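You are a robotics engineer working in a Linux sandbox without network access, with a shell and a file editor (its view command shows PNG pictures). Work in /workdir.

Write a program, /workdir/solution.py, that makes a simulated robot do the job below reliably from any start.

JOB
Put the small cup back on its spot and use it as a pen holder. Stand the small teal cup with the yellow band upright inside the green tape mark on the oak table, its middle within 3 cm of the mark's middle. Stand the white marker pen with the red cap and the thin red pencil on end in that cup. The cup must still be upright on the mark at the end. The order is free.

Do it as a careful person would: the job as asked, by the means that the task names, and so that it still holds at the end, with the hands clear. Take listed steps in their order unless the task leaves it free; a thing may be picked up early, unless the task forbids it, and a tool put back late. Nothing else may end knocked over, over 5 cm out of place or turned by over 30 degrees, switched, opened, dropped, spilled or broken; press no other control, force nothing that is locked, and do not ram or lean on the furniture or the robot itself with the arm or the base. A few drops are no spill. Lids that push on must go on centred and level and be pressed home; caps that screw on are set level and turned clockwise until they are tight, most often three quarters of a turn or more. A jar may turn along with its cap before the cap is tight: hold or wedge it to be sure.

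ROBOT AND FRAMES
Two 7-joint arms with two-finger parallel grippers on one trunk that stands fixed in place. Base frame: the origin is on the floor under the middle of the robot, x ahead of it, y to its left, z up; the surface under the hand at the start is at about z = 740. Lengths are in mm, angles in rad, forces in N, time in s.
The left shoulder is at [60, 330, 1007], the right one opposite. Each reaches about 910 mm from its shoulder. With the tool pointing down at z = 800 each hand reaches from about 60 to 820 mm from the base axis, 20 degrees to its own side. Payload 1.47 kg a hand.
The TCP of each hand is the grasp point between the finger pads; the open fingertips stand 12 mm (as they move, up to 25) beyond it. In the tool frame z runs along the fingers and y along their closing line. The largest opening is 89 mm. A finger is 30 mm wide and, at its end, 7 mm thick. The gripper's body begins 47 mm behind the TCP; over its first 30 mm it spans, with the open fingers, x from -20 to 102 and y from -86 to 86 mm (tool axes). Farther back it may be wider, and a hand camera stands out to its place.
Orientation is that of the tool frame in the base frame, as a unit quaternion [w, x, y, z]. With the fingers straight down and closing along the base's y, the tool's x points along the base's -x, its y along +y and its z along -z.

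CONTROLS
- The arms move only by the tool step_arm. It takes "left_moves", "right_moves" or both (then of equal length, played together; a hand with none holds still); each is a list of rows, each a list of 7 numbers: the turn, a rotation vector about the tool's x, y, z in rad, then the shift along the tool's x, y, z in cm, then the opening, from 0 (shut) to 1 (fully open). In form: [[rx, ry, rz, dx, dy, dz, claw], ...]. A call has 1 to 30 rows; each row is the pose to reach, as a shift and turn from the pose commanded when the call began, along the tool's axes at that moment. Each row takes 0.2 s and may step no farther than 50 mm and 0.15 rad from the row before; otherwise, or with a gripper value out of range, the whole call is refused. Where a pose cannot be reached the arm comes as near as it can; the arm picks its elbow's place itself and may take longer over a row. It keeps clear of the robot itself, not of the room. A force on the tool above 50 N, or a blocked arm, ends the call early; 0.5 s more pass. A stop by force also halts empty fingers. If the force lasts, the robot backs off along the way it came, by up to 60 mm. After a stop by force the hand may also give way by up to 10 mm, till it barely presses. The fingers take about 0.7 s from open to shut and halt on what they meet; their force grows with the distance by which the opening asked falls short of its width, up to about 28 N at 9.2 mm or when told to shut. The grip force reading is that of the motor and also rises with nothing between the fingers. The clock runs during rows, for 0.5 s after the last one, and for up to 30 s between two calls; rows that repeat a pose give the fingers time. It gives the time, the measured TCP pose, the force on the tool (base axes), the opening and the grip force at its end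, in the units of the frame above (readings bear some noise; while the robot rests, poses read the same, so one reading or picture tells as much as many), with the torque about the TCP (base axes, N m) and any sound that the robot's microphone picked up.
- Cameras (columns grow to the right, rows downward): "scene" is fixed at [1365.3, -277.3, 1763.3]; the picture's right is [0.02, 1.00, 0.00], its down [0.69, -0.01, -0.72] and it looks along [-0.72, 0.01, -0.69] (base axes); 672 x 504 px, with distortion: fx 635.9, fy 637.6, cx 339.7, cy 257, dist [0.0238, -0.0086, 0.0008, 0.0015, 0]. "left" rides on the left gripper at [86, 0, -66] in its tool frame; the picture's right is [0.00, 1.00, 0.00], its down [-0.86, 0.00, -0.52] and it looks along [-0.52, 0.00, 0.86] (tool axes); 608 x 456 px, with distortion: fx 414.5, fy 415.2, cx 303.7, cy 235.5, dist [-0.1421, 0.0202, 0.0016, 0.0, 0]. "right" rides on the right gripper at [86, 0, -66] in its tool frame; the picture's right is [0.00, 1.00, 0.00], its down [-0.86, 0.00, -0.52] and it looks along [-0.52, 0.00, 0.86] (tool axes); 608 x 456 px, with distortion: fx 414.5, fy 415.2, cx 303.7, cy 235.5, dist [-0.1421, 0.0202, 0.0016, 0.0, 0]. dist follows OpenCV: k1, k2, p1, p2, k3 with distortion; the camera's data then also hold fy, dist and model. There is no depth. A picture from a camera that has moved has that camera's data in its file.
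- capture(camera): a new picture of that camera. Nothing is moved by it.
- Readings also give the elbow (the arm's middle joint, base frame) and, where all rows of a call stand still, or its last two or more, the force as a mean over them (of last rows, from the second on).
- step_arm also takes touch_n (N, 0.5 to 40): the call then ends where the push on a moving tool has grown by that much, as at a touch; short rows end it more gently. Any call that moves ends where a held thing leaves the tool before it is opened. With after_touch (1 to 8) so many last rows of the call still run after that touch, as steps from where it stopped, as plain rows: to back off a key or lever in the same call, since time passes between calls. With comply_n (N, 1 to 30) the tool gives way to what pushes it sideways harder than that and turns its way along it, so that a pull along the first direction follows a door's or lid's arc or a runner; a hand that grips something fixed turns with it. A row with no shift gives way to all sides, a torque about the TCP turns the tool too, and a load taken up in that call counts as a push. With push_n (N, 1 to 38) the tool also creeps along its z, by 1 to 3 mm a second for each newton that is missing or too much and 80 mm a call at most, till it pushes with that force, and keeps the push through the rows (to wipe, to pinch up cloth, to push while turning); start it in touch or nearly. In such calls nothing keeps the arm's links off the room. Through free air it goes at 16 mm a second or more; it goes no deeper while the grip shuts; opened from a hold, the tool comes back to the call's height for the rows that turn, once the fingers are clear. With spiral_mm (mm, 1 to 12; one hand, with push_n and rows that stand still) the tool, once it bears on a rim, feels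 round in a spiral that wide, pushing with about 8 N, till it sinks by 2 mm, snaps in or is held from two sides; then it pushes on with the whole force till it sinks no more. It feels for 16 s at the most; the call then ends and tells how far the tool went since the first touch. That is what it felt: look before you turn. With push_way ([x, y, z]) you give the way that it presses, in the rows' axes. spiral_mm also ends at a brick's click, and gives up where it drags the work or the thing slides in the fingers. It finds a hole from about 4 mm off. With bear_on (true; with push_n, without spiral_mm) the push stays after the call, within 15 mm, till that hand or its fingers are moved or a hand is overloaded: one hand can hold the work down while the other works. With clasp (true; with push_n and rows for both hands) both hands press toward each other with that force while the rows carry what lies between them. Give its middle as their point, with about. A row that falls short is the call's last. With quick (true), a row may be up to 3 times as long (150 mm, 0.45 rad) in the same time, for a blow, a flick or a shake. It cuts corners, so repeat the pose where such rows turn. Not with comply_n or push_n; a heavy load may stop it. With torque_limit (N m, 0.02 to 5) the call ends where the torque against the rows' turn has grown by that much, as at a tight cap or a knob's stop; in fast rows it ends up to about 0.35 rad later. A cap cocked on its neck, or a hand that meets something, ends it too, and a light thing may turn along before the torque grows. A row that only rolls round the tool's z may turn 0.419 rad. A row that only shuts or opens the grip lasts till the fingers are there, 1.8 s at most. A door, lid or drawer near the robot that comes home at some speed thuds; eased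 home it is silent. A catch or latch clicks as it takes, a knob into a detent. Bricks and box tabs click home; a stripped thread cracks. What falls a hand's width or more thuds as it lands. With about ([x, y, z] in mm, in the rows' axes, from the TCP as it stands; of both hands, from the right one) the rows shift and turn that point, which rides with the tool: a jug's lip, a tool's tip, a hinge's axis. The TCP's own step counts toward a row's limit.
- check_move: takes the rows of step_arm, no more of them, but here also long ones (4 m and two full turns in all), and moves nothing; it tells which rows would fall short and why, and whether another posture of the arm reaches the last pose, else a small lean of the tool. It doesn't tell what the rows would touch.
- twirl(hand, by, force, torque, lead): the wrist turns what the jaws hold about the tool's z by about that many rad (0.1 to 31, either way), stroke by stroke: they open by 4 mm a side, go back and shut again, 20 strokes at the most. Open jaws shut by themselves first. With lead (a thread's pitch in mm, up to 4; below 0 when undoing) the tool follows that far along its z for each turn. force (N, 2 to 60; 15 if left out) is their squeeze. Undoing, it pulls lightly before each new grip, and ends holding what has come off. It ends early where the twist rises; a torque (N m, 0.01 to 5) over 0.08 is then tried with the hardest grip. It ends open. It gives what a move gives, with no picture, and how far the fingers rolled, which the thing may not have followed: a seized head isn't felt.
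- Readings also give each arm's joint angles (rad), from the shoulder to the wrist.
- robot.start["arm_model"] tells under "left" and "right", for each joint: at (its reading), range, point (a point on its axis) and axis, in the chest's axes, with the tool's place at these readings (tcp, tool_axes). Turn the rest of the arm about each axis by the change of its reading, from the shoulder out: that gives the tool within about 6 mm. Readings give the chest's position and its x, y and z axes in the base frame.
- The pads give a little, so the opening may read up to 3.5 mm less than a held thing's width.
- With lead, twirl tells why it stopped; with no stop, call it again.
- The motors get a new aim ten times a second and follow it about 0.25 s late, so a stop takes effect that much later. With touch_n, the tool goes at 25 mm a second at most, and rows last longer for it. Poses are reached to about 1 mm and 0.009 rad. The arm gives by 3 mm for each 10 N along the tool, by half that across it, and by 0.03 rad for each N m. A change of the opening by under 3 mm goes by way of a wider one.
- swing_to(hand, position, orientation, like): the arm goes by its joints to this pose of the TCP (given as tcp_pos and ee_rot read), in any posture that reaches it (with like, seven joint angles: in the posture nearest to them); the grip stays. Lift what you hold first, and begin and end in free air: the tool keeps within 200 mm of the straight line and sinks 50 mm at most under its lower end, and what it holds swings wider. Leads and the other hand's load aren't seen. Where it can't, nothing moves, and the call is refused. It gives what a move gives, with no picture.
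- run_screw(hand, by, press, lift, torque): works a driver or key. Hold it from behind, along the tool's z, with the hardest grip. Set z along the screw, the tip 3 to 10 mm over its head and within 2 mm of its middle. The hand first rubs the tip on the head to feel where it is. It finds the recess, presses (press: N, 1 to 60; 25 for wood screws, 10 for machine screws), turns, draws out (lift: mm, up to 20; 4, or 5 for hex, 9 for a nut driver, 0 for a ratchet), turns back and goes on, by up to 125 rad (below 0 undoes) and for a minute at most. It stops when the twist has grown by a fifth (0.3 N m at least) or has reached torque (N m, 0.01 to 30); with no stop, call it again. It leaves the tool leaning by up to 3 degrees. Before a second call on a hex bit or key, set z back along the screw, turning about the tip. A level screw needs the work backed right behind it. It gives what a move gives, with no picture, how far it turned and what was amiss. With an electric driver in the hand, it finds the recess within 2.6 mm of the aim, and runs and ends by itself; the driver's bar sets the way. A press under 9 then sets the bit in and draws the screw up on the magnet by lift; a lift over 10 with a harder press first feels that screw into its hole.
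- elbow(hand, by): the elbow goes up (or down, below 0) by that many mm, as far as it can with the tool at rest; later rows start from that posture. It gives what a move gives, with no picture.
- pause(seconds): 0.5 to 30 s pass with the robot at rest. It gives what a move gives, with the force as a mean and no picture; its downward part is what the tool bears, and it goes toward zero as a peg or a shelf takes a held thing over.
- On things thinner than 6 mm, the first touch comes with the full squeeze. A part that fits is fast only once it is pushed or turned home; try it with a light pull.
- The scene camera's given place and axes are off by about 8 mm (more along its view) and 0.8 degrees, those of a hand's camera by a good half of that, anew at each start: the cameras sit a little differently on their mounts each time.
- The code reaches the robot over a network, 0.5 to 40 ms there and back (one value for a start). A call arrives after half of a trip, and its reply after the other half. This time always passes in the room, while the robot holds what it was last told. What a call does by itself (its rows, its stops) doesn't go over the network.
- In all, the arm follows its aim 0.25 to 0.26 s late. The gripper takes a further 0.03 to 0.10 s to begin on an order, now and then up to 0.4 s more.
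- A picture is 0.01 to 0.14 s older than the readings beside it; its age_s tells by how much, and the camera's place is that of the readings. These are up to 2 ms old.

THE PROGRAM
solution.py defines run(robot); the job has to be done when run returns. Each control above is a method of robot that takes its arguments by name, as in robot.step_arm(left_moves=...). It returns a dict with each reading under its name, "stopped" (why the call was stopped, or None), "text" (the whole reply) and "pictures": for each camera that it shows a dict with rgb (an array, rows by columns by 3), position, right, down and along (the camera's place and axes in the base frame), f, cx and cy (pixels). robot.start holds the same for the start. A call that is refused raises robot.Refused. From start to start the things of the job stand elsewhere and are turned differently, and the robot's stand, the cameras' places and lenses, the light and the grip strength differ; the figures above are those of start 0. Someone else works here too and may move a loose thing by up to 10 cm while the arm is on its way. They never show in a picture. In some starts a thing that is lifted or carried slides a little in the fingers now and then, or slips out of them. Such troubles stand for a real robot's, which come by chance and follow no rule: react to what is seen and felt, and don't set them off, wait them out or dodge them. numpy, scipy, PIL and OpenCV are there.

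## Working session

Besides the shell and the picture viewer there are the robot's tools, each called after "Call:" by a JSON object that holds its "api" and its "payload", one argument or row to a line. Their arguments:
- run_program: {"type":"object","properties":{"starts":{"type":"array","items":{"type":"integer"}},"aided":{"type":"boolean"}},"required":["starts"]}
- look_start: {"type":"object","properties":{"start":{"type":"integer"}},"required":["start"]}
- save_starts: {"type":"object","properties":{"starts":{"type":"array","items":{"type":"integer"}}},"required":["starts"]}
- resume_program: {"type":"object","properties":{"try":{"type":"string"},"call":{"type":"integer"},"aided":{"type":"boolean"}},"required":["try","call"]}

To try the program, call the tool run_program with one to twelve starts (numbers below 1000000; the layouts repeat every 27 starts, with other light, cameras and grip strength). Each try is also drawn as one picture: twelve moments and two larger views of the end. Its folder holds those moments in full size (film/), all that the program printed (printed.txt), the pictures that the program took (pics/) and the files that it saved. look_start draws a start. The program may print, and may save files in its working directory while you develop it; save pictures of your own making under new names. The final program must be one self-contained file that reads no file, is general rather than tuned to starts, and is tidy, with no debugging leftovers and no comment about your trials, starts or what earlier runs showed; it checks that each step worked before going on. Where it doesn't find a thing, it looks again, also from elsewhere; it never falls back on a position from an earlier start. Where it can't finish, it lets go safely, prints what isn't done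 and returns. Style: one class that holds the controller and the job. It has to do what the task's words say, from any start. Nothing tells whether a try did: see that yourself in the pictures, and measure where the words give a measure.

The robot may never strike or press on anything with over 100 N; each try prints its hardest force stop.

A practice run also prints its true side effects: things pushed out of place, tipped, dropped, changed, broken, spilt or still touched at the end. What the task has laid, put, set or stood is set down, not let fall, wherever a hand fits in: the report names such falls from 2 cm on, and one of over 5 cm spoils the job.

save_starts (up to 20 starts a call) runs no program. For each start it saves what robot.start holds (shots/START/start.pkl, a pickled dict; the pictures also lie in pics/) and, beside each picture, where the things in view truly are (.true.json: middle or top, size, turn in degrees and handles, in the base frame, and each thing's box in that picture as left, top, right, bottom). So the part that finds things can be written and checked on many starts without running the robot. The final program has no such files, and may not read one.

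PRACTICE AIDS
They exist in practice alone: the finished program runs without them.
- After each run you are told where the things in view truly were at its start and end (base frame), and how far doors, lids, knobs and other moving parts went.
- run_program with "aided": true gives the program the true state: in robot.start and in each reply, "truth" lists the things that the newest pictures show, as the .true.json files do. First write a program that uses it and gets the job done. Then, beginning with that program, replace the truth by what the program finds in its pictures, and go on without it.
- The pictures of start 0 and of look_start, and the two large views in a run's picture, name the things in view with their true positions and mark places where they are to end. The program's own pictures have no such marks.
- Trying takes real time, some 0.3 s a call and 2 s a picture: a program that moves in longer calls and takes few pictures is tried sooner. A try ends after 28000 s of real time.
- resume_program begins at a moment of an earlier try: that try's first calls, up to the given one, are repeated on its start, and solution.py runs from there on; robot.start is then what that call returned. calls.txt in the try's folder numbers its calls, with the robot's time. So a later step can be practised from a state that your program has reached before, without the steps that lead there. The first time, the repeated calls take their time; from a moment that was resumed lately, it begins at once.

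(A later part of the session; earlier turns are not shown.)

View /workdir/v/a.png

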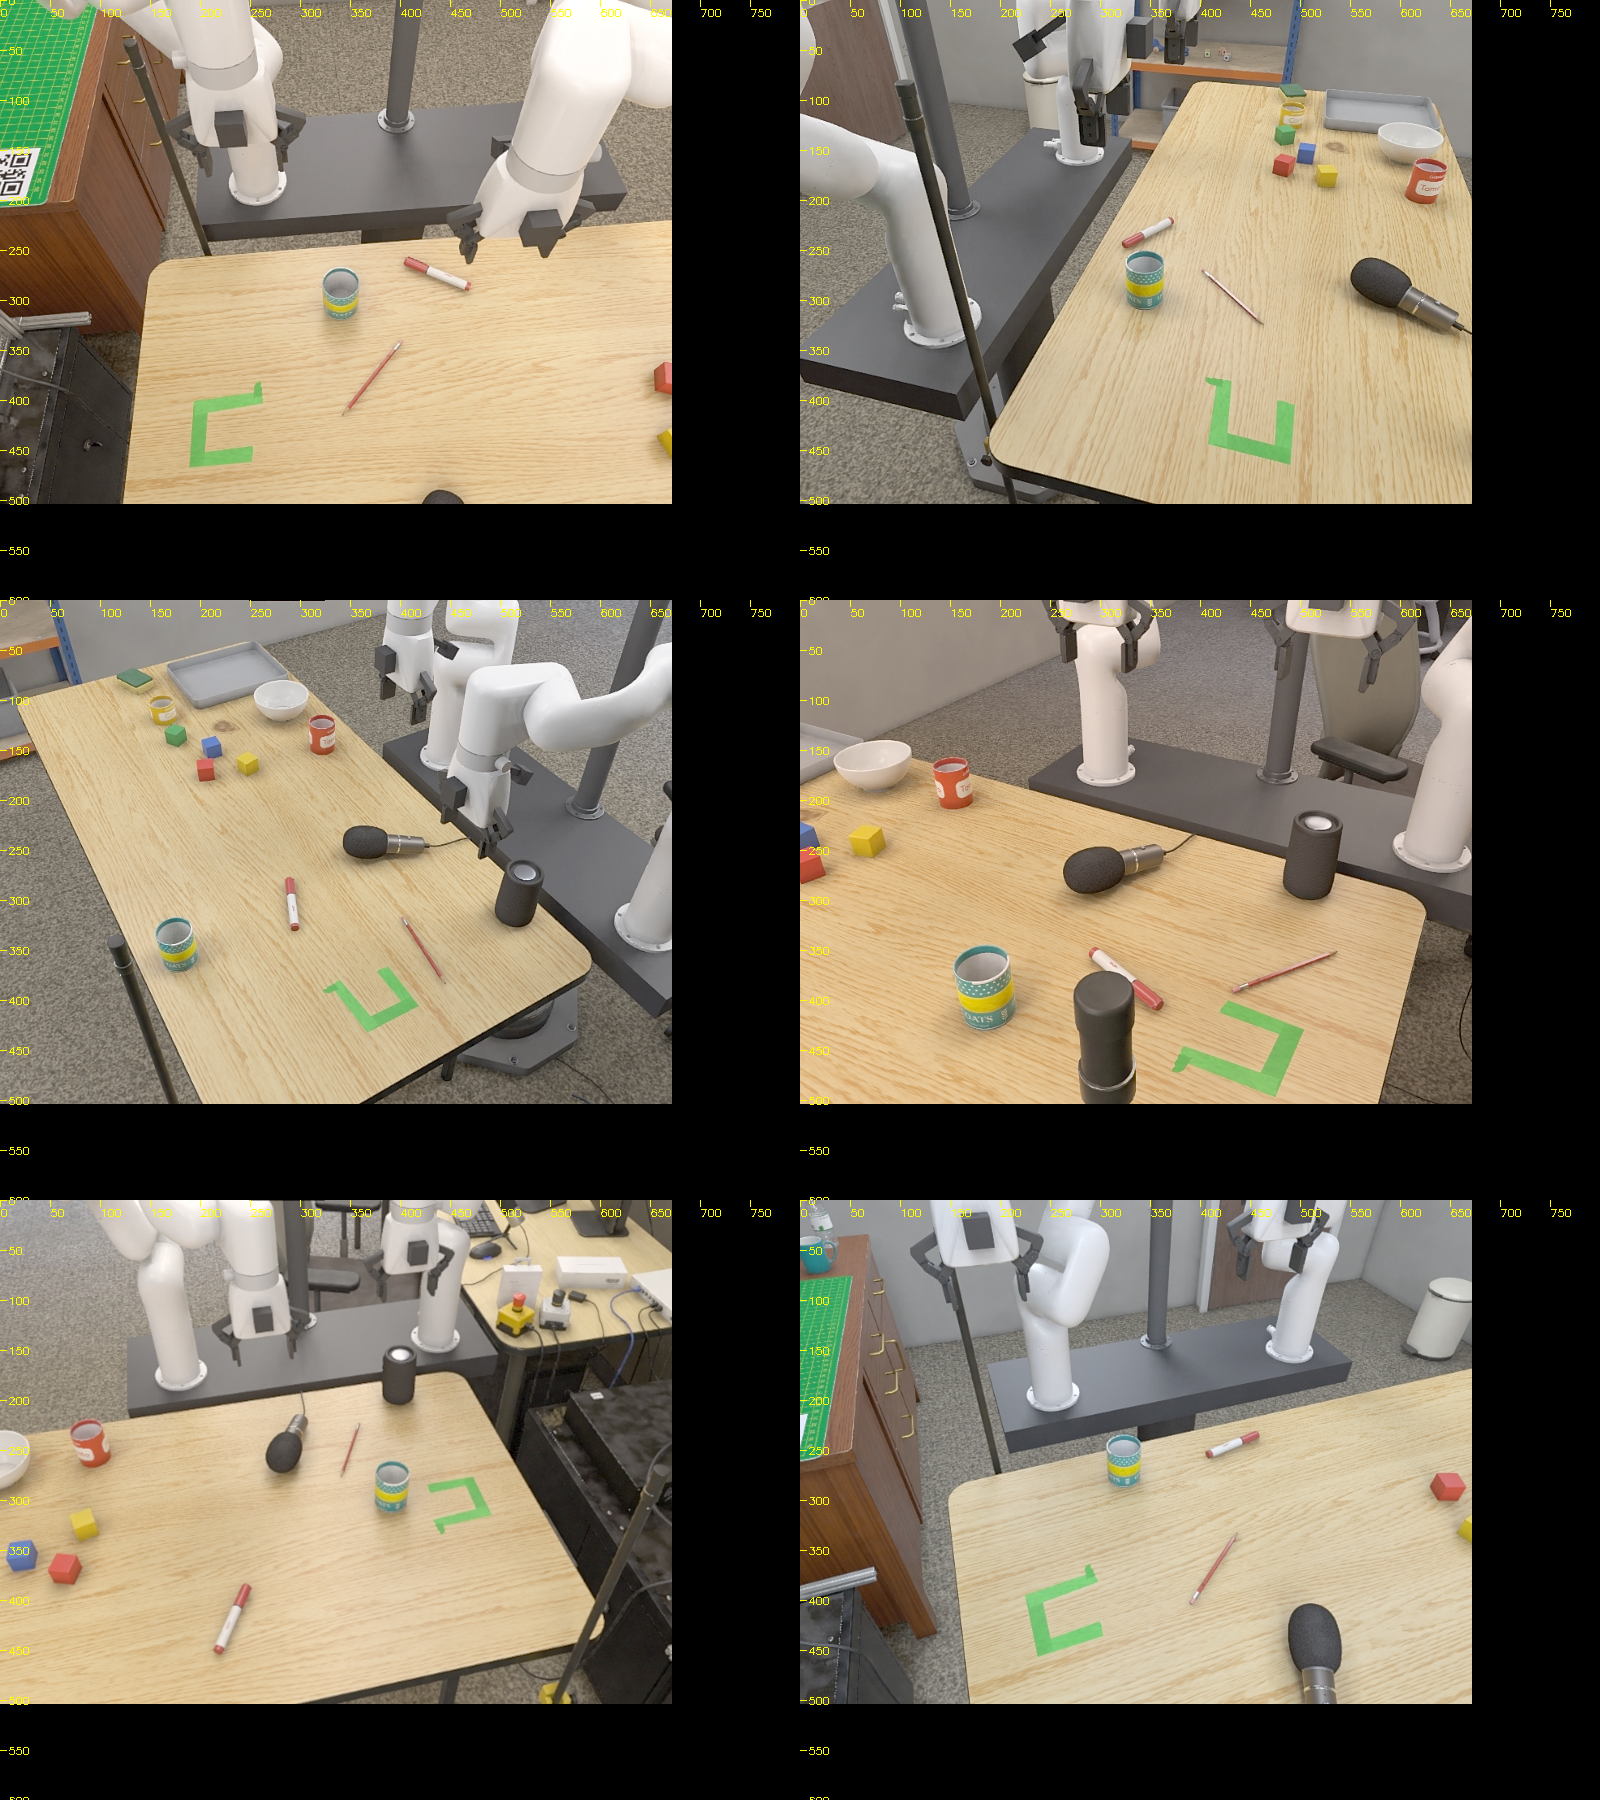

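```bash
cd /workdir; cat > lib.py <<'E'
import pickle,json,numpy as np,cv2
def load(s): return pickle.load(open(f'shots/{s}/start.pkl','rb'))
def truth(s):
    T={}
    for c in ('scene','left','right'):
        for x in json.load(open(f'shots/{s}/pics/000_{c}.true.json'))['things']: T[x['name']]=x
    return T
def ray(p,uv):
    K=np.array([[p['f'],0,p['cx']],[0,p.get('fy',p['f']),p['cy']],[0,0,1.]])
    n=cv2.undistortPoints(np.array(uv,float).reshape(-1,1,2),K,np.array(p['dist'],float)).reshape(-1,2)
    R=np.array([p['right'],p['down'],p['along']])
    d=np.c_[n,np.ones(len(n))]@R
    return d/np.linalg.norm(d,axis=1,keepdims=True)
def tri(os,ds):
    A=sum(np.eye(3)-np.outer(d,d) for d in ds); b=sum((np.eye(3)-np.outer(d,d))@o for o,d in zip(os,ds))
    x=np.linalg.solve(A,b); return x,[round(float(np.linalg.norm(np.cross(x-o,d))),1) for o,d in zip(os,ds)]
E
python - <<'E'
from lib import *
os,ds=[],[]
for s,uv in ((1,(130,42)),(28,(104,83)),(35,(116,340)),(26,(303,385)),(4,(662,268))):
    p=load(s)['pictures']['scene']; m=truth(s)['green tape mark']; k=np.array([1,1,1.]) if m['yaw']>0 else np.array([-1,-1,1.])
    os.append((p['position']-[m['top'][0],m['top'][1],0])*k); ds.append(ray(p,uv)[0]*k)
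print(tri(os,ds))
for s in range(40):
    P=load(s)['pictures']
    print(s,[(c,P[c]['rgb'].shape[:2],P[c]['f'],P[c].get('model'),np.round(P[c].get('dist',[0])[:2],2).tolist()) for c in P], np.round(P['left']['position']-load(s)['left_tcp_pos'],1),P['left']['along'])
E
```

```text
(array([ 379.98500895,   44.5413734 , 1196.25893865]), [1.3, 10.4, 6.3, 4.2, 9.0])
0 [('scene', (504, 672), 635.9, 'radial', [0.02, -0.01]), ('right', (456, 608), 414.5, 'radial', [-0.14, 0.02]), ('left', (456, 608), 414.5, 'radial', [-0.14, 0.02])] [-86.3   1.6  66.9] [ 5.169e-01  1.000e-04 -8.560e-01]
1 [('scene', (504, 672), 553.5, 'radial', [0.02, -0.01]), ('right', (456, 608), 414.5, 'radial', [-0.14, 0.02]), ('left', (456, 608), 414.5, 'radial', [-0.14, 0.02])] [-86.8   0.9  66. ] [ 5.174e-01 -1.000e-04 -8.558e-01]
2 [('scene', (504, 672), 493.3, 'radial', [0.02, -0.01]), ('right', (456, 608), 414.5, 'radial', [-0.14, 0.02]), ('left', (456, 608), 414.5, 'radial', [-0.14, 0.02])] [-88.    0.   67.5] [ 0.5176  0.     -0.8557]
3 [('scene', (504, 672), 508.4, 'radial', [0.02, -0.01]), ('right', (456, 608), 414.5, 'radial', [-0.14, 0.02]), ('left', (456, 608), 414.5, 'radial', [-0.14, 0.02])] [-87.7   1.2  67.1] [ 5.177e-01 -3.000e-04 -8.556e-01]
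4 [('scene', (504, 672), 675.6, 'radial', [0.02, -0.01]), ('right', (456, 608), 414.5, 'radial', [-0.14, 0.02]), ('left', (456, 608), 414.5, 'radial', [-0.14, 0.02])] [-86.2   1.1  67.2] [ 0.5174  0.0015 -0.8558]
5 [('scene', (504, 672), 675.6, 'radial', [0.02, -0.01]), ('right', (456, 608), 414.5, 'radial', [-0.14, 0.02]), ('left', (456, 608), 414.5, 'radial', [-0.14, 0.02])] [-86.4   1.5  67.1] [ 5.164e-01 -6.000e-04 -8.564e-01]
6 [('scene', (504, 672), 494.3, 'radial', [0.02, -0.01]), ('right', (456, 608), 414.5, 'radial', [-0.14, 0.02]), ('left', (456, 608), 414.5, 'radial', [-0.14, 0.02])] [-86.6   1.5  66.9] [ 0.5186  0.0015 -0.855 ]
7 [('scene', (504, 672), 531.9, 'radial', [0.02, -0.01]), ('right', (456, 608), 414.5, 'radial', [-0.14, 0.02]), ('left', (456, 608), 414.5, 'radial', [-0.14, 0.02])] [-84.9  -0.9  67. ] [ 0.5176  0.     -0.8556]
8 [('scene', (504, 672), 675.6, 'radial', [0.02, -0.01]), ('right', (456, 608), 414.5, 'radial', [-0.14, 0.02]), ('left', (456, 608), 414.5, 'radial', [-0.14, 0.02])] [-85.8  -1.1  66.9] [ 5.179e-01  7.000e-04 -8.554e-01]
9 [('scene', (504, 672), 540.7, 'radial', [0.02, -0.01]), ('right', (456, 608), 414.5, 'radial', [-0.14, 0.02]), ('left', (456, 608), 414.5, 'radial', [-0.14, 0.02])] [-87.3  -1.1  67.1] [ 0.5157  0.0009 -0.8567]
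10 [('scene', (504, 672), 552.4, 'radial', [0.02, -0.01]), ('right', (456, 608), 414.5, 'radial', [-0.14, 0.02]), ('left', (456, 608), 414.5, 'radial', [-0.14, 0.02])] [-87.3  -1.6  66.7] [ 0.5193  0.0011 -0.8546]
11 [('scene', (504, 672), 555.1, 'radial', [0.02, -0.01]), ('right', (456, 608), 414.5, 'radial', [-0.14, 0.02]), ('left', (456, 608), 414.5, 'radial', [-0.14, 0.02])] [-86.1  -1.1  66.5] [ 0.5171  0.001  -0.8559]
12 [('scene', (504, 672), 566.1, 'radial', [0.02, -0.01]), ('right', (456, 608), 414.5, 'radial', [-0.14, 0.02]), ('left', (456, 608), 414.5, 'radial', [-0.14, 0.02])] [-85.6  -1.3  66.9] [ 0.5169 -0.     -0.856 ]
13 [('scene', (504, 672), 608.6, 'radial', [0.02, -0.01]), ('right', (456, 608), 414.5, 'radial', [-0.14, 0.02]), ('left', (456, 608), 414.5, 'radial', [-0.14, 0.02])] [-87.3  -1.1  66.7] [ 5.175e-01  8.000e-04 -8.557e-01]
14 [('scene', (504, 672), 587.1, 'radial', [0.02, -0.01]), ('right', (456, 608), 414.5, 'radial', [-0.14, 0.02]), ('left', (456, 608), 414.5, 'radial', [-0.14, 0.02])] [-86.7   1.2  66.9] [ 5.178e-01  7.000e-04 -8.555e-01]
15 [('scene', (504, 672), 675.6, 'radial', [0.02, -0.01]), ('right', (456, 608), 414.5, 'radial', [-0.14, 0.02]), ('left', (456, 608), 414.5, 'radial', [-0.14, 0.02])] [-87.4   0.8  66.9] [ 5.173e-01 -3.000e-04 -8.559e-01]
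16 [('scene', (504, 672), 646.5, 'radial', [0.02, -0.01]), ('right', (456, 608), 414.5, 'radial', [-0.14, 0.02]), ('left', (456, 608), 414.5, 'radial', [-0.14, 0.02])] [-87.8   0.9  67. ] [ 5.176e-01 -8.000e-04 -8.556e-01]
17 [('scene', (504, 672), 583.1, 'radial', [0.02, -0.01]), ('right', (456, 608), 414.5, 'radial', [-0.14, 0.02]), ('left', (456, 608), 414.5, 'radial', [-0.14, 0.02])] [-87.7   0.   66.9] [ 5.169e-01  8.000e-04 -8.560e-01]
18 [('scene', (504, 672), 675.6, 'radial', [0.02, -0.01]), ('right', (456, 608), 414.5, 'radial', [-0.14, 0.02]), ('left', (456, 608), 414.5, 'radial', [-0.14, 0.02])] [-87.3   1.2  66.9] [ 5.162e-01  7.000e-04 -8.564e-01]
19 [('scene', (504, 672), 449.1, 'radial', [0.02, -0.01]), ('right', (456, 608), 414.5, 'radial', [-0.14, 0.02]), ('left', (456, 608), 414.5, 'radial', [-0.14, 0.02])] [-87.6   0.9  67. ] [ 0.5164 -0.0009 -0.8563]
20 [('scene', (504, 672), 618.9, 'radial', [0.02, -0.01]), ('right', (456, 608), 414.5, 'radial', [-0.14, 0.02]), ('left', (456, 608), 414.5, 'radial', [-0.14, 0.02])] [-85.6   1.1  67. ] [ 0.5173 -0.0009 -0.8558]
21 [('scene', (504, 672), 438.0, 'radial', [0.02, -0.01]), ('right', (456, 608), 414.5, 'radial', [-0.14, 0.02]), ('left', (456, 608), 414.5, 'radial', [-0.14, 0.02])] [-86.2   1.4  67.1] [ 5.164e-01  6.000e-04 -8.563e-01]
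22 [('scene', (504, 672), 481.7, 'radial', [0.02, -0.01]), ('right', (456, 608), 414.5, 'radial', [-0.14, 0.02]), ('left', (456, 608), 414.5, 'radial', [-0.14, 0.02])] [-87.6  -1.4  67. ] [ 5.175e-01  6.000e-04 -8.557e-01]
23 [('scene', (504, 672), 652.2, 'radial', [0.02, -0.01]), ('right', (456, 608), 414.5, 'radial', [-0.14, 0.02]), ('left', (456, 608), 414.5, 'radial', [-0.14, 0.02])] [-85.8   1.1  66.8] [ 5.160e-01 -5.000e-04 -8.566e-01]
24 [('scene', (504, 672), 558.3, 'radial', [0.02, -0.01]), ('right', (456, 608), 414.5, 'radial', [-0.14, 0.02]), ('left', (456, 608), 414.5, 'radial', [-0.14, 0.02])] [-86.7  -1.3  67. ] [ 5.164e-01 -1.000e-04 -8.563e-01]
25 [('scene', (504, 672), 613.7, 'radial', [0.02, -0.01]), ('right', (456, 608), 414.5, 'radial', [-0.14, 0.02]), ('left', (456, 608), 414.5, 'radial', [-0.14, 0.02])] [-86.9   1.2  66.9] [ 5.179e-01  5.000e-04 -8.555e-01]
26 [('scene', (504, 672), 629.0, 'radial', [0.02, -0.01]), ('right', (456, 608), 414.5, 'radial', [-0.14, 0.02]), ('left', (456, 608), 414.5, 'radial', [-0.14, 0.02])] [-86.6   1.6  67.2] [ 0.5172  0.0015 -0.8559]
27 [('scene', (504, 672), 598.8, 'radial', [0.02, -0.01]), ('right', (456, 608), 414.5, 'radial', [-0.14, 0.02]), ('left', (456, 608), 414.5, 'radial', [-0.14, 0.02])] [-86.1  -1.1  66.7] [ 0.5182 -0.002  -0.8552]
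28 [('scene', (504, 672), 553.0, 'radial', [0.02, -0.01]), ('right', (456, 608), 414.5, 'radial', [-0.14, 0.02]), ('left', (456, 608), 414.5, 'radial', [-0.14, 0.02])] [-87.    1.3  66.9] [ 0.5171 -0.0013 -0.8559]
29 [('scene', (504, 672), 665.7, 'radial', [0.02, -0.01]), ('right', (456, 608), 414.5, 'radial', [-0.14, 0.02]), ('left', (456, 608), 414.5, 'radial', [-0.14, 0.02])] [-85.5  -0.4  66.7] [ 0.52    0.0013 -0.8541]
30 [('scene', (504, 672), 477.8, 'radial', [0.02, -0.01]), ('right', (456, 608), 414.5, 'radial', [-0.14, 0.02]), ('left', (456, 608), 414.5, 'radial', [-0.14, 0.02])] [-87.4  -0.5  66.5] [ 0.5188  0.0019 -0.855 ]
31 [('scene', (504, 672), 480.0, 'radial', [0.02, -0.01]), ('right', (456, 608), 414.5, 'radial', [-0.14, 0.02]), ('left', (456, 608), 414.5, 'radial', [-0.14, 0.02])] [-86.    1.1  66.9] [ 5.176e-01  3.000e-04 -8.556e-01]
32 [('scene', (504, 672), 675.6, 'radial', [0.02, -0.01]), ('right', (456, 608), 414.5, 'radial', [-0.14, 0.02]), ('left', (456, 608), 414.5, 'radial', [-0.14, 0.02])] [-86.4   2.   66.9] [ 5.158e-01 -6.000e-04 -8.567e-01]
33 [('scene', (504, 672), 620.9, 'radial', [0.02, -0.01]), ('right', (456, 608), 414.5, 'radial', [-0.14, 0.02]), ('left', (456, 608), 414.5, 'radial', [-0.14, 0.02])] [-86.6   1.   66.6] [ 5.180e-01  6.000e-04 -8.554e-01]
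34 [('scene', (504, 672), 482.1, 'radial', [0.02, -0.01]), ('right', (456, 608), 414.5, 'radial', [-0.14, 0.02]), ('left', (456, 608), 414.5, 'radial', [-0.14, 0.02])] [-87.4  -0.9  66.7] [ 5.182e-01 -2.000e-04 -8.553e-01]
35 [('scene', (504, 672), 675.6, 'radial', [0.02, -0.01]), ('right', (456, 608), 414.5, 'radial', [-0.14, 0.02]), ('left', (456, 608), 414.5, 'radial', [-0.14, 0.02])] [-86.7  -1.9  66.9] [ 5.185e-01 -4.000e-04 -8.551e-01]
36 [('scene', (504, 672), 544.2, 'radial', [0.02, -0.01]), ('right', (456, 608), 414.5, 'radial', [-0.14, 0.02]), ('left', (456, 608), 414.5, 'radial', [-0.14, 0.02])] [-86.4   1.5  67. ] [ 5.188e-01 -1.000e-04 -8.549e-01]
37 [('scene', (504, 672), 518.4, 'radial', [0.02, -0.01]), ('right', (456, 608), 414.5, 'radial', [-0.14, 0.02]), ('left', (456, 608), 414.5, 'radial', [-0.14, 0.02])] [-87.7   0.5  66.9] [ 5.185e-01 -5.000e-04 -8.550e-01]
38 [('scene', (504, 672), 502.1, 'radial', [0.02, -0.01]), ('right', (456, 608), 414.5, 'radial', [-0.14, 0.02]), ('left', (456, 608), 414.5, 'radial', [-0.14, 0.02])] [-87.4  -1.3  67. ] [ 5.181e-01 -3.000e-04 -8.553e-01]
39 [('scene', (504, 672), 545.8, 'radial', [0.02, -0.01]), ('right', (456, 608), 414.5, 'radial', [-0.14, 0.02]), ('left', (456, 608), 414.5, 'radial', [-0.14, 0.02])] [-87.3  -1.2  66.6] [ 5.186e-01 -4.000e-04 -8.550e-01]
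```

```bash
cd /workdir; cat > solution.py <<'E'
import numpy as np, time, pickle, inspect
from scipy.spatial.transform import Rotation as Rot
def q2R(q): return Rot.from_quat([q[1],q[2],q[3],q[0]]).as_matrix()
def R2q(R):
    x,y,z,w=Rot.from_matrix(R).as_quat(); return [float(w),float(x),float(y),float(z)]
DOWN=np.diag([-1.,1,-1])
def run(robot):
    print([a for a in dir(robot) if not a.startswith('_')])
    S={'r':robot.start}; log=[]
    cmd={h:(np.array(robot.start[h+'_tcp_pos']),q2R(robot.start[h+'_ee_rot'])) for h in('left','right')}
    def show(r,tag):
        print('-----',tag,list(r.keys()),list(r.get('pictures',{}).keys())); print(r['text']); log.append((tag,r)); return r
    def rows(h,p,R,g,step=30):
        p0,R0=cmd[h]; d=R0.T@(np.array(p,float)-p0); w=Rot.from_matrix(R0.T@R).as_rotvec()
        n=int(max(1,np.ceil(np.linalg.norm(d)/step),np.ceil(np.linalg.norm(w)/0.12)))
        return [[*map(float,w*i/n),*map(float,d*i/n/10),g] for i in range(1,n+1)]
    def mv(h,p,R,g,step=30,**k):
        t=time.time(); r=robot.step_arm(**{h+'_moves':rows(h,p,R,g,step)},**k); print('real',time.time()-t)
        cmd[h]=(np.array(p,float),R)
        if r['stopped']: cmd[h]=(np.array(r[h+'_tcp_pos']),q2R(r[h+'_ee_rot']))
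        return show(r,f'mv {h} {p} {g} {k}')
    show(robot.check_move(left_moves=[[0,0,0,-30,0,0,1],[0,0,0,-70,0,0,1]]),'check far')
    show(robot.check_move(left_moves=[[0,0,0,-10,0,0,1]]),'check ok')
    show(robot.check_move(left_moves=[[0,0,0,0,-40,0,1]]),'check other arm')
    mv('left',[400,50,800],DOWN,0)
    show(robot.capture(camera='left'),'cap')
    mv('left',[400,50,755],DOWN,0,step=2,touch_n=3)
    show(robot.pause(seconds=0.5),'pause')
    mv('left',[400,50,790],DOWN,0.3)
    mv('left',[400,50,755],DOWN,0.3,step=2,touch_n=3)
    show(robot.capture(camera='left'),'cap')
    mv('left',[400,50,790],DOWN,0.6)
    mv('left',[400,50,750],DOWN,0.6,step=2,touch_n=3)
    mv('left',[400,50,790],DOWN,1)
    mv('left',[400,50,745],DOWN,1,step=2,touch_n=3)
    mv('left',[450,50,950],DOWN,1)
    # right camera looks at left gripper from the side
    R=Rot.from_euler('z',90,degrees=True).as_matrix()@Rot.from_euler('y',-59,degrees=True).as_matrix()@DOWN
    mv('right',[450,-250,1030],R,1)
    show(robot.capture(camera='right'),'cap')
    mv('left',[450,50,950],DOWN,0.1)
    show(robot.capture(camera='right'),'cap')
    Rl=Rot.from_euler('z',-90,degrees=True).as_matrix()@DOWN
    mv('left',[450,50,950],Rl,0.1)
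    show(robot.capture(camera='right'),'cap')
    mv('left',[450,50,950],Rl,1)
    show(robot.capture(camera='right'),'cap')
    show(robot.capture(camera='scene'),'cap')
    try: show(robot.elbow(hand='left',by=-40),'elbow')
    except robot.Refused as e: print('refused',e)
    try: show(robot.swing_to(hand='left',position=[450,300,1050],orientation=R2q(DOWN),like=[0,0,0,1.5,0,1.5,0]),'swing')
    except robot.Refused as e: print('refused',e)
    pickle.dump(log,open('log.pkl','wb'))
E
```

```text
(no output)
```

Call:
{"api": "run_program", "payload": {
  "starts": [0],
  "aided": true
}}

```text
start 0: the program ran to its end; ended at 44 s after 26 calls; force stops 0; side effects: none; picture: runs/003_start0/film.png
truly, at the start (base frame, mm): small cup middle [259.0, -185.0, 780.0], turned -165.0 degrees; green tape mark top [533.0, -445.0, 740.0], turned -90.0 degrees; marker pen middle [488.0, -162.0, 749.0], turned 168.0 degrees; pencil middle [719.0, -267.0, 744.0], turned 12.0 degrees; foam windscreen middle [720.0, -117.0, 777.0], turned -26.0 degrees
truly, at the end (base frame, mm): small cup middle [259.0, -185.0, 780.0], turned -165.0 degrees; green tape mark top [533.0, -445.0, 740.0], turned -90.0 degrees; marker pen middle [488.0, -162.0, 749.0], turned 168.0 degrees; pencil middle [719.0, -267.0, 744.0], turned 12.0 degrees; red wooden block middle [530.0, 320.0, 760.0], turned -110.0 degrees; blue wooden block middle [580.0, 400.0, 760.0], turned -93.0 degrees; yellow wooden block middle [630.0, 290.0, 760.0], turned -76.0 degrees; green wooden block middle [520.0, 500.0, 760.0], turned -59.0 degrees; foam windscreen middle [720.0, -117.0, 777.0], turned -26.0 degrees; microphone middle [774.0, -145.0, 768.0], turned -26.0 degrees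; yellow corn tub middle [530.0, 620.0, 768.0], turned -60.0 degrees; microphone mute button middle [806.0, -160.0, 783.0], slid to -0.0 (shut 0.0, open 2.0)
truly, parts that move: microphone mute button slides from 0 (shut) to 2 (open) mm: -0 at the start, -0 to -0 on the way, -0 at the end
bout the tool's z of: [0.0, -6.109]
chest position: [0.1, -0.1, 1007.0]
chest axes: [[1.0, 0.0, 0.0], [0.0, 1.0, 0.0], [0.0, 0.0, 1.0]]
----- cap ['stopped', 'text', 'taken', 'truth', 'pictures'] ['right']
taken
----- cap ['stopped', 'text', 'taken', 'truth', 'pictures'] ['scene']
taken
----- elbow ['stopped', 'text', 't', 'left_tcp_pos', 'left_ee_rot', 'left_ft_force', 'left_wrist_torque', 'left_finger_gap', 'left_finger_force', 'left_joint angles', 'left_elbow', 'right_tcp_pos', 'right_ee_rot', 'right_ft_force', 'right_wrist_torque', 'right_finger_gap', 'right_finger_force', 'right_joint angles', 'right_elbow', 'chest position', 'chest axes', 'truth', 'pictures'] []
t: 37.0
left_tcp_pos: [450.6, 50.3, 949.5]
left_ee_rot: [0.0, 0.653, 0.757, 0.0]
left_ft_force: [-0.1, -0.1, -0.2]
left_wrist_torque: [-0.03, 0.02, -0.01]
left_finger_gap: 88.8
left_finger_force: 0.0
left_joint angles: [-0.274, 1.838, 2.295, 1.902, -1.628, 2.334, -3.063]
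left_elbow: [352.3, 366.6, 960.3]
right_tcp_pos: [449.3, -249.9, 1031.1]
right_ee_rot: [0.349, -0.615, 0.616, 0.346]
right_ft_force: [-0.5, -0.9, -0.3]
right_wrist_torque: [0.0, 0.02, 0.01]
right_finger_gap: 88.8
right_finger_force: 0.1
right_joint angles: [-0.723, -0.155, 0.377, 2.246, 0.988, 1.581, 0.927]
right_elbow: [74.2, -319.4, 1304.1]
chest position: [0.1, 0.0, 1007.0]
chest axes: [[1.0, 0.0, 0.0], [0.0, 1.0, -0.0001], [0.0, 0.0001, 1.0]]
----- swing ['stopped', 'text', 't', 'left_tcp_pos', 'left_ee_rot', 'left_ft_force', 'left_wrist_torque', 'left_finger_gap', 'left_finger_force', 'left_joint angles', 'left_elbow', 'right_tcp_pos', 'right_ee_rot', 'right_ft_force', 'right_wrist_torque', 'right_finger_gap', 'right_finger_force', 'right_joint angles', 'right_elbow', 'chest position', 'chest axes', 'truth', 'pictures'] []
t: 43.7
left_tcp_pos: [450.2, 300.4, 1050.1]
left_ee_rot: [0.001, -0.001, 1.0, 0.0]
left_ft_force: [0.5, 0.2, 0.2]
left_wrist_torque: [0.01, 0.02, -0.02]
left_finger_gap: 88.8
left_finger_force: 0.1
left_joint angles: [-1.749, -1.281, 0.93, 2.0, 0.998, 1.984, 2.316]
left_elbow: [149.1, 73.4, 1122.1]
right_tcp_pos: [449.3, -249.9, 1031.1]
right_ee_rot: [0.349, -0.615, 0.616, 0.346]
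right_ft_force: [1.4, 0.6, 0.9]
right_wrist_torque: [0.04, 0.03, -0.03]
right_finger_gap: 88.8
right_finger_force: 0.0
right_joint angles: [-0.723, -0.155, 0.377, 2.246, 0.988, 1.581, 0.927]
right_elbow: [74.2, -319.4, 1304.1]
chest position: [0.1, -0.1, 1007.0]
chest axes: [[1.0, 0.0, 0.0], [0.0, 1.0, 0.0], [0.0, 0.0, 1.0]]
```

```bash
cd /workdir; ls -R runs/003_start0; cat runs/003_start0/calls.txt | cut -c1-200; grep -v -E '^(right_|chest|left_wrist|left_finger_f)' runs/003_start0/printed.txt | cut -c1-420
```

```text
runs/003_start0:
calls.txt
film
film.png
log.pkl
pics
printed.txt
solution.py

runs/003_start0/film:
00_0s.png
01_7s.png
02_12s.png
03_12s.png
04_18s.png
05_24s.png
06_30s.png
07_35s.png
08_36s.png
09_36s.png
10_44s.png
11_44s.png

runs/003_start0/pics:
000_left.json
000_left.png
000_right.json
000_right.png
000_scene.json
000_scene.png
005_left.json
005_left.png
012_left.json
012_left.png
021_right.json
021_right.png
024_right.json
024_right.png
027_right.json
027_right.png
029_right.json
029_right.png
030_scene.json
030_scene.png
1 0.0 s check_move
2 0.0 s check_move
3 0.0 s check_move
4 2.5 s step_arm
5 2.5 s capture
6 7.1 s step_arm
7 8.1 s pause
8 8.8 s step_arm
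9 12.3 s step_arm
10 12.3 s capture
11 13.0 s step_arm
12 16.6 s step_arm
13 17.8 s step_arm
14 22.4 s step_arm
15 24.4 s step_arm
16 28.1 s step_arm
17 28.1 s capture
18 29.6 s step_arm
19 29.6 s capture
20 34.7 s step_arm
21 34.7 s capture
22 36.0 s step_arm
23 36.0 s capture
24 36.1 s capture
25 37.0 s elbow
26 43.7 s swing_to
['Refused', 'start']
----- check far ['stopped', 'text', 'left hand would fall short', 'truth', 'pictures'] []
left hand would fall short: row 1, 2 (row 1: the arm is stretched; short by 89.0 mm and 0.0 rad; no clear posture reaches the last pose from here)
----- check ok ['stopped', 'text', 'every row is in reach', 'truth', 'pictures'] []
every row is in reach
----- check other arm ['stopped', 'text', 'left hand would fall short', 'truth', 'pictures'] []
left hand would fall short: row 1 (row 1: the arm is stretched; short by 199.0 mm and 0.0 rad; no clear posture reaches the last pose from here)
real 4.098257064819336
----- mv left [400, 50, 800] 0 {} ['stopped', 'text', 't', 'left_tcp_pos', 'left_ee_rot', 'left_ft_force', 'left_wrist_torque', 'left_finger_gap', 'left_finger_force', 'left_joint angles', 'left_elbow', 'right_tcp_pos', 'right_ee_rot', 'right_ft_force', 'right_wrist_torque', 'right_finger_gap', 'right_finger_force', 'right_joint angles', 'right_elbow', "left joints allow a turn about the tool's z of", 'chest position
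t: 2.5
left_tcp_pos: [401.3, 53.3, 798.3]
left_ee_rot: [-0.001, 0.001, 1.0, 0.001]
left_ft_force: [0.4, -0.6, 0.3]
left_finger_gap: 0.3
left_joint angles: [0.642, 0.192, 0.038, 2.353, -0.014, 0.602, -2.45]
left_elbow: [145.7, 263.4, 1285.9]
left joints allow a turn about the tool's z of: [0.698, -6.283]
----- cap ['stopped', 'text', 'taken', 'truth', 'pictures'] ['left']
taken
real 10.757252931594849
----- mv left [400, 50, 755] 0 {'touch_n': 3} ['stopped', 'text', 't', 'left_tcp_pos', 'left_ee_rot', 'left_ft_force', 'left_wrist_torque', 'left_finger_gap', 'left_finger_force', 'left_joint angles', 'left_elbow', 'right_tcp_pos', 'right_ee_rot', 'right_ft_force', 'right_wrist_torque', 'right_finger_gap', 'right_finger_force', 'right_joint angles', 'right_elbow', "left joints allow a turn about the tool's z of", 'ch
t: 7.1
left_tcp_pos: [399.8, 50.4, 764.5]
left_ee_rot: [-0.001, 0.0, 1.0, 0.002]
left_ft_force: [0.5, 0.5, 0.8]
left_finger_gap: 0.3
left_joint angles: [0.642, 0.281, 0.044, 2.356, -0.026, 0.508, -2.435]
left_elbow: [165.1, 246.4, 1274.6]
left joints allow a turn about the tool's z of: [1.396, -6.283]
stopped in row 20 (left hand): the force on the tool changed by as much as was asked; the commanded pose now lies on the row's line, as far along as the tool got
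----- pause ['stopped', 'text', 't', 'left_tcp_pos', 'left_ee_rot', 'left_ft_force', 'left_mean force', 'left_wrist_torque', 'left_finger_gap', 'left_finger_force', 'left_joint angles', 'left_elbow', 'right_tcp_pos', 'right_ee_rot', 'right_ft_force', 'right_mean force', 'right_wrist_torque', 'right_finger_gap', 'right_finger_force', 'right_joint angles', 'right_elbow', 'chest position', 'chest axes', 'truth', 'pictur
t: 8.1
left_tcp_pos: [399.8, 50.4, 764.5]
left_ee_rot: [-0.001, 0.0, 1.0, 0.002]
left_ft_force: [1.0, 0.4, 0.3]
left_mean force: [0.16, 0.01, 0.35]
left_finger_gap: 0.3
left_joint angles: [0.642, 0.281, 0.044, 2.356, -0.026, 0.508, -2.435]
left_elbow: [165.1, 246.4, 1274.6]
real 1.2238256931304932
----- mv left [400, 50, 790] 0.3 {} ['stopped', 'text', 't', 'left_tcp_pos', 'left_ee_rot', 'left_ft_force', 'left_wrist_torque', 'left_finger_gap', 'left_finger_force', 'left_joint angles', 'left_elbow', 'right_tcp_pos', 'right_ee_rot', 'right_ft_force', 'right_wrist_torque', 'right_finger_gap', 'right_finger_force', 'right_joint angles', 'right_elbow', "left joints allow a turn about the tool's z of", 'chest positi
t: 8.8
left_tcp_pos: [400.3, 50.7, 788.1]
left_ee_rot: [0.001, 0.0, 1.0, -0.003]
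left_ft_force: [0.0, 1.6, -0.3]
left_finger_gap: 27.0
left_joint angles: [0.63, 0.215, 0.054, 2.361, -0.014, 0.56, -2.445]
left_elbow: [150.1, 261.4, 1281.8]
left joints allow a turn about the tool's z of: [0.698, -6.283]
real 4.979700565338135
----- mv left [400, 50, 755] 0.3 {'touch_n': 3} ['stopped', 'text', 't', 'left_tcp_pos', 'left_ee_rot', 'left_ft_force', 'left_wrist_torque', 'left_finger_gap', 'left_finger_force', 'left_joint angles', 'left_elbow', 'right_tcp_pos', 'right_ee_rot', 'right_ft_force', 'right_wrist_torque', 'right_finger_gap', 'right_finger_force', 'right_joint angles', 'right_elbow', "left joints allow a turn about the tool's z of", '
t: 12.3
left_tcp_pos: [399.8, 50.3, 765.2]
left_ee_rot: [0.001, 0.0, 1.0, -0.003]
left_ft_force: [0.0, -0.3, 0.5]
left_finger_gap: 27.0
left_joint angles: [0.63, 0.276, 0.056, 2.363, -0.024, 0.497, -2.436]
left_elbow: [164.1, 251.8, 1274.2]
left joints allow a turn about the tool's z of: [1.396, -6.283]
stopped in row 15 (left hand): the force on the tool changed by as much as was asked; the commanded pose now lies on the row's line, as far along as the tool got
----- cap ['stopped', 'text', 'taken', 'truth', 'pictures'] ['left']
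taken
real 1.0838618278503418
----- mv left [400, 50, 790] 0.6 {} ['stopped', 'text', 't', 'left_tcp_pos', 'left_ee_rot', 'left_ft_force', 'left_wrist_torque', 'left_finger_gap', 'left_finger_force', 'left_joint angles', 'left_elbow', 'right_tcp_pos', 'right_ee_rot', 'right_ft_force', 'right_wrist_torque', 'right_finger_gap', 'right_finger_force', 'right_joint angles', 'right_elbow', "left joints allow a turn about the tool's z of", 'chest positi
t: 13.0
left_tcp_pos: [400.0, 50.2, 788.8]
left_ee_rot: [0.0, 0.001, 1.0, 0.002]
left_ft_force: [-0.4, 0.4, -0.2]
left_finger_gap: 53.0
left_joint angles: [0.628, 0.218, 0.061, 2.353, -0.03, 0.574, -2.429]
left_elbow: [149.0, 259.6, 1280.6]
left joints allow a turn about the tool's z of: [0.698, -6.283]
real 3.7700860500335693
----- mv left [400, 50, 750] 0.6 {'touch_n': 3} ['stopped', 'text', 't', 'left_tcp_pos', 'left_ee_rot', 'left_ft_force', 'left_wrist_torque', 'left_finger_gap', 'left_finger_force', 'left_joint angles', 'left_elbow', 'right_tcp_pos', 'right_ee_rot', 'right_ft_force', 'right_wrist_torque', 'right_finger_gap', 'right_finger_force', 'right_joint angles', 'right_elbow', "left joints allow a turn about the tool's z of", '
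t: 16.6
left_tcp_pos: [402.1, 49.6, 762.3]
left_ee_rot: [0.0, 0.0, 1.0, 0.002]
left_ft_force: [0.1, 0.0, 1.4]
left_finger_gap: 53.0
left_joint angles: [0.623, 0.291, 0.061, 2.349, -0.042, 0.503, -2.423]
left_elbow: [165.5, 247.5, 1272.7]
left joints allow a turn about the tool's z of: [1.396, -6.283]
stopped in row 15 (left hand): the force on the tool changed by as much as was asked; the commanded pose now lies on the row's line, as far along as the tool got
real 2.264817237854004
----- mv left [400, 50, 790] 1 {} ['stopped', 'text', 't', 'left_tcp_pos', 'left_ee_rot', 'left_ft_force', 'left_wrist_torque', 'left_finger_gap', 'left_finger_force', 'left_joint angles', 'left_elbow', 'right_tcp_pos', 'right_ee_rot', 'right_ft_force', 'right_wrist_torque', 'right_finger_gap', 'right_finger_force', 'right_joint angles', 'right_elbow', "left joints allow a turn about the tool's z of", 'chest position
t: 17.8
left_tcp_pos: [400.9, 49.4, 790.1]
left_ee_rot: [-0.001, 0.0, 1.0, -0.002]
left_ft_force: [-0.3, -0.1, -0.7]
left_finger_gap: 88.9
left_joint angles: [0.611, 0.216, 0.075, 2.353, -0.023, 0.572, -2.438]
left_elbow: [150.6, 259.7, 1282.7]
left joints allow a turn about the tool's z of: [0.698, -6.283]
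real 7.97496223449707
----- mv left [400, 50, 745] 1 {'touch_n': 3} ['stopped', 'text', 't', 'left_tcp_pos', 'left_ee_rot', 'left_ft_force', 'left_wrist_torque', 'left_finger_gap', 'left_finger_force', 'left_joint angles', 'left_elbow', 'right_tcp_pos', 'right_ee_rot', 'right_ft_force', 'right_wrist_torque', 'right_finger_gap', 'right_finger_force', 'right_joint angles', 'right_elbow', "left joints allow a turn about the tool's z of", 'ch
t: 22.4
left_tcp_pos: [398.5, 49.8, 752.4]
left_ee_rot: [0.0, 0.0, 1.0, -0.002]
left_ft_force: [-0.1, 0.9, -0.6]
left_finger_gap: 88.9
left_joint angles: [0.611, 0.312, 0.075, 2.363, -0.044, 0.466, -2.421]
left_elbow: [173.0, 248.1, 1271.0]
left joints allow a turn about the tool's z of: [1.396, -6.283]
stopped in row 21 (left hand): the force on the tool changed by as much as was asked; the commanded pose now lies on the row's line, as far along as the tool got
real 3.580714702606201
----- mv left [450, 50, 950] 1 {} ['stopped', 'text', 't', 'left_tcp_pos', 'left_ee_rot', 'left_ft_force', 'left_wrist_torque', 'left_finger_gap', 'left_finger_force', 'left_joint angles', 'left_elbow', 'right_tcp_pos', 'right_ee_rot', 'right_ft_force', 'right_wrist_torque', 'right_finger_gap', 'right_finger_force', 'right_joint angles', 'right_elbow', "left joints allow a turn about the tool's z of", 'chest position
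t: 24.4
left_tcp_pos: [449.7, 50.0, 948.4]
left_ee_rot: [0.001, 0.0, 1.0, 0.001]
left_ft_force: [0.9, -0.3, -0.1]
left_finger_gap: 88.9
left_joint angles: [0.534, 0.052, 0.091, 2.035, -0.009, 1.054, -2.513]
left_elbow: [117.3, 291.3, 1295.7]
left joints allow a turn about the tool's z of: [0.524, -5.585]
real 5.344462633132935
----- mv right [450, -250, 1030] 1 {} ['stopped', 'text', 't', 'left_tcp_pos', 'left_ee_rot', 'left_ft_force', 'left_wrist_torque', 'left_finger_gap', 'left_finger_force', 'left_joint angles', 'left_elbow', 'right_tcp_pos', 'right_ee_rot', 'right_ft_force', 'right_wrist_torque', 'right_finger_gap', 'right_finger_force', 'right_joint angles', 'right_elbow', "right joints allow a turn about the tool's z of", 'chest pos
t: 28.1
left_tcp_pos: [449.8, 49.8, 948.5]
left_ee_rot: [0.001, 0.001, 1.0, 0.001]
left_ft_force: [-0.2, -0.1, 1.1]
left_finger_gap: 88.9
left_joint angles: [0.534, 0.052, 0.091, 2.035, -0.009, 1.054, -2.513]
left_elbow: [117.3, 291.3, 1295.7]
right joints allow a turn about the tool's z of: [2.094, -4.014]
----- cap ['stopped', 'text', 'taken', 'truth', 'pictures'] ['right']
taken
real 1.863363265991211
----- mv left [450, 50, 950] 0.1 {} ['stopped', 'text', 't', 'left_tcp_pos', 'left_ee_rot', 'left_ft_force', 'left_mean force', 'left_wrist_torque', 'left_finger_gap', 'left_finger_force', 'left_joint angles', 'left_elbow', 'right_tcp_pos', 'right_ee_rot', 'right_ft_force', 'right_mean force', 'right_wrist_torque', 'right_finger_gap', 'right_finger_force', 'right_joint angles', 'right_elbow', "left joints allow a tur
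t: 29.6
left_tcp_pos: [449.8, 49.8, 948.5]
left_ee_rot: [0.001, 0.001, 1.0, 0.001]
left_ft_force: [0.1, 0.9, 0.5]
left_mean force: [0.12, 0.04, 0.24]
left_finger_gap: 9.1
left_joint angles: [0.534, 0.052, 0.091, 2.033, -0.009, 1.054, -2.513]
left_elbow: [117.3, 291.3, 1295.7]
left joints allow a turn about the tool's z of: [0.524, -5.585]
----- cap ['stopped', 'text', 'taken', 'truth', 'pictures'] ['right']
taken
real 7.028119802474976
----- mv left [450, 50, 950] 0.1 {} ['stopped', 'text', 't', 'left_tcp_pos', 'left_ee_rot', 'left_ft_force', 'left_wrist_torque', 'left_finger_gap', 'left_finger_force', 'left_joint angles', 'left_elbow', 'left hand out of reach, approached as far as the arm can', 'right_tcp_pos', 'right_ee_rot', 'right_ft_force', 'right_wrist_torque', 'right_finger_gap', 'right_finger_force', 'right_joint angles', 'right_elbow', "le
t: 34.7
left_tcp_pos: [450.5, 50.1, 949.5]
left_ee_rot: [0.0, 0.653, 0.757, 0.0]
left_ft_force: [0.3, 0.6, 0.6]
left_finger_gap: 9.1
left_joint angles: [-0.37, 1.717, 2.176, 1.902, -1.513, 2.19, -3.061]
left_elbow: [350.9, 395.2, 991.7]
left hand out of reach, approached as far as the arm can: row 14 (row 14: joint 7 at its end (1 is at the shoulder); short by 1.0 mm and 0.14 rad)
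left joints allow a turn about the tool's z of: [0.0, -6.109]
----- cap ['stopped', 'text', 'taken', 'truth', 'pictures'] ['right']
taken
real 1.3600363731384277
----- mv left [450, 50, 950] 1 {} ['stopped', 'text', 't', 'left_tcp_pos', 'left_ee_rot', 'left_ft_force', 'left_mean force', 'left_wrist_torque', 'left_finger_gap', 'left_finger_force', 'left_joint angles', 'left_elbow', 'right_tcp_pos', 'right_ee_rot', 'right_ft_force', 'right_mean force', 'right_wrist_torque', 'right_finger_gap', 'right_finger_force', 'right_joint angles', 'right_elbow', "left joints allow a turn 
t: 36.0
left_tcp_pos: [450.7, 50.3, 949.6]
left_ee_rot: [-0.001, 0.653, 0.757, 0.0]
left_ft_force: [0.0, 0.0, -0.2]
left_mean force: [0.07, 0.18, -0.13]
left_finger_gap: 88.8
left_joint angles: [-0.372, 1.716, 2.176, 1.902, -1.513, 2.19, -3.061]
left_elbow: [350.9, 395.2, 991.7]
left joints allow a turn about the tool's z of: [0.0, -6.109]
----- cap ['stopped', 'text', 'taken', 'truth', 'pictures'] ['right']
taken
----- cap ['stopped', 'text', 'taken', 'truth', 'pictures'] ['scene']
taken
----- elbow ['stopped', 'text', 't', 'left_tcp_pos', 'left_ee_rot', 'left_ft_force', 'left_wrist_torque', 'left_finger_gap', 'left_finger_force', 'left_joint angles', 'left_elbow', 'right_tcp_pos', 'right_ee_rot', 'right_ft_force', 'right_wrist_torque', 'right_finger_gap', 'right_finger_force', 'right_joint angles', 'right_elbow', 'chest position', 'chest axes', 'truth', 'pictures'] []
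t: 37.0
left_tcp_pos: [450.6, 50.3, 949.5]
left_ee_rot: [0.0, 0.653, 0.757, 0.0]
left_ft_force: [-0.1, -0.1, -0.2]
left_finger_gap: 88.8
left_joint angles: [-0.274, 1.838, 2.295, 1.902, -1.628, 2.334, -3.063]
left_elbow: [352.3, 366.6, 960.3]
----- swing ['stopped', 'text', 't', 'left_tcp_pos', 'left_ee_rot', 'left_ft_force', 'left_wrist_torque', 'left_finger_gap', 'left_finger_force', 'left_joint angles', 'left_elbow', 'right_tcp_pos', 'right_ee_rot', 'right_ft_force', 'right_wrist_torque', 'right_finger_gap', 'right_finger_force', 'right_joint angles', 'right_elbow', 'chest position', 'chest axes', 'truth', 'pictures'] []
t: 43.7
left_tcp_pos: [450.2, 300.4, 1050.1]
left_ee_rot: [0.001, -0.001, 1.0, 0.0]
left_ft_force: [0.5, 0.2, 0.2]
left_finger_gap: 88.8
left_joint angles: [-1.749, -1.281, 0.93, 2.0, 0.998, 1.984, 2.316]
left_elbow: [149.1, 73.4, 1122.1]
```

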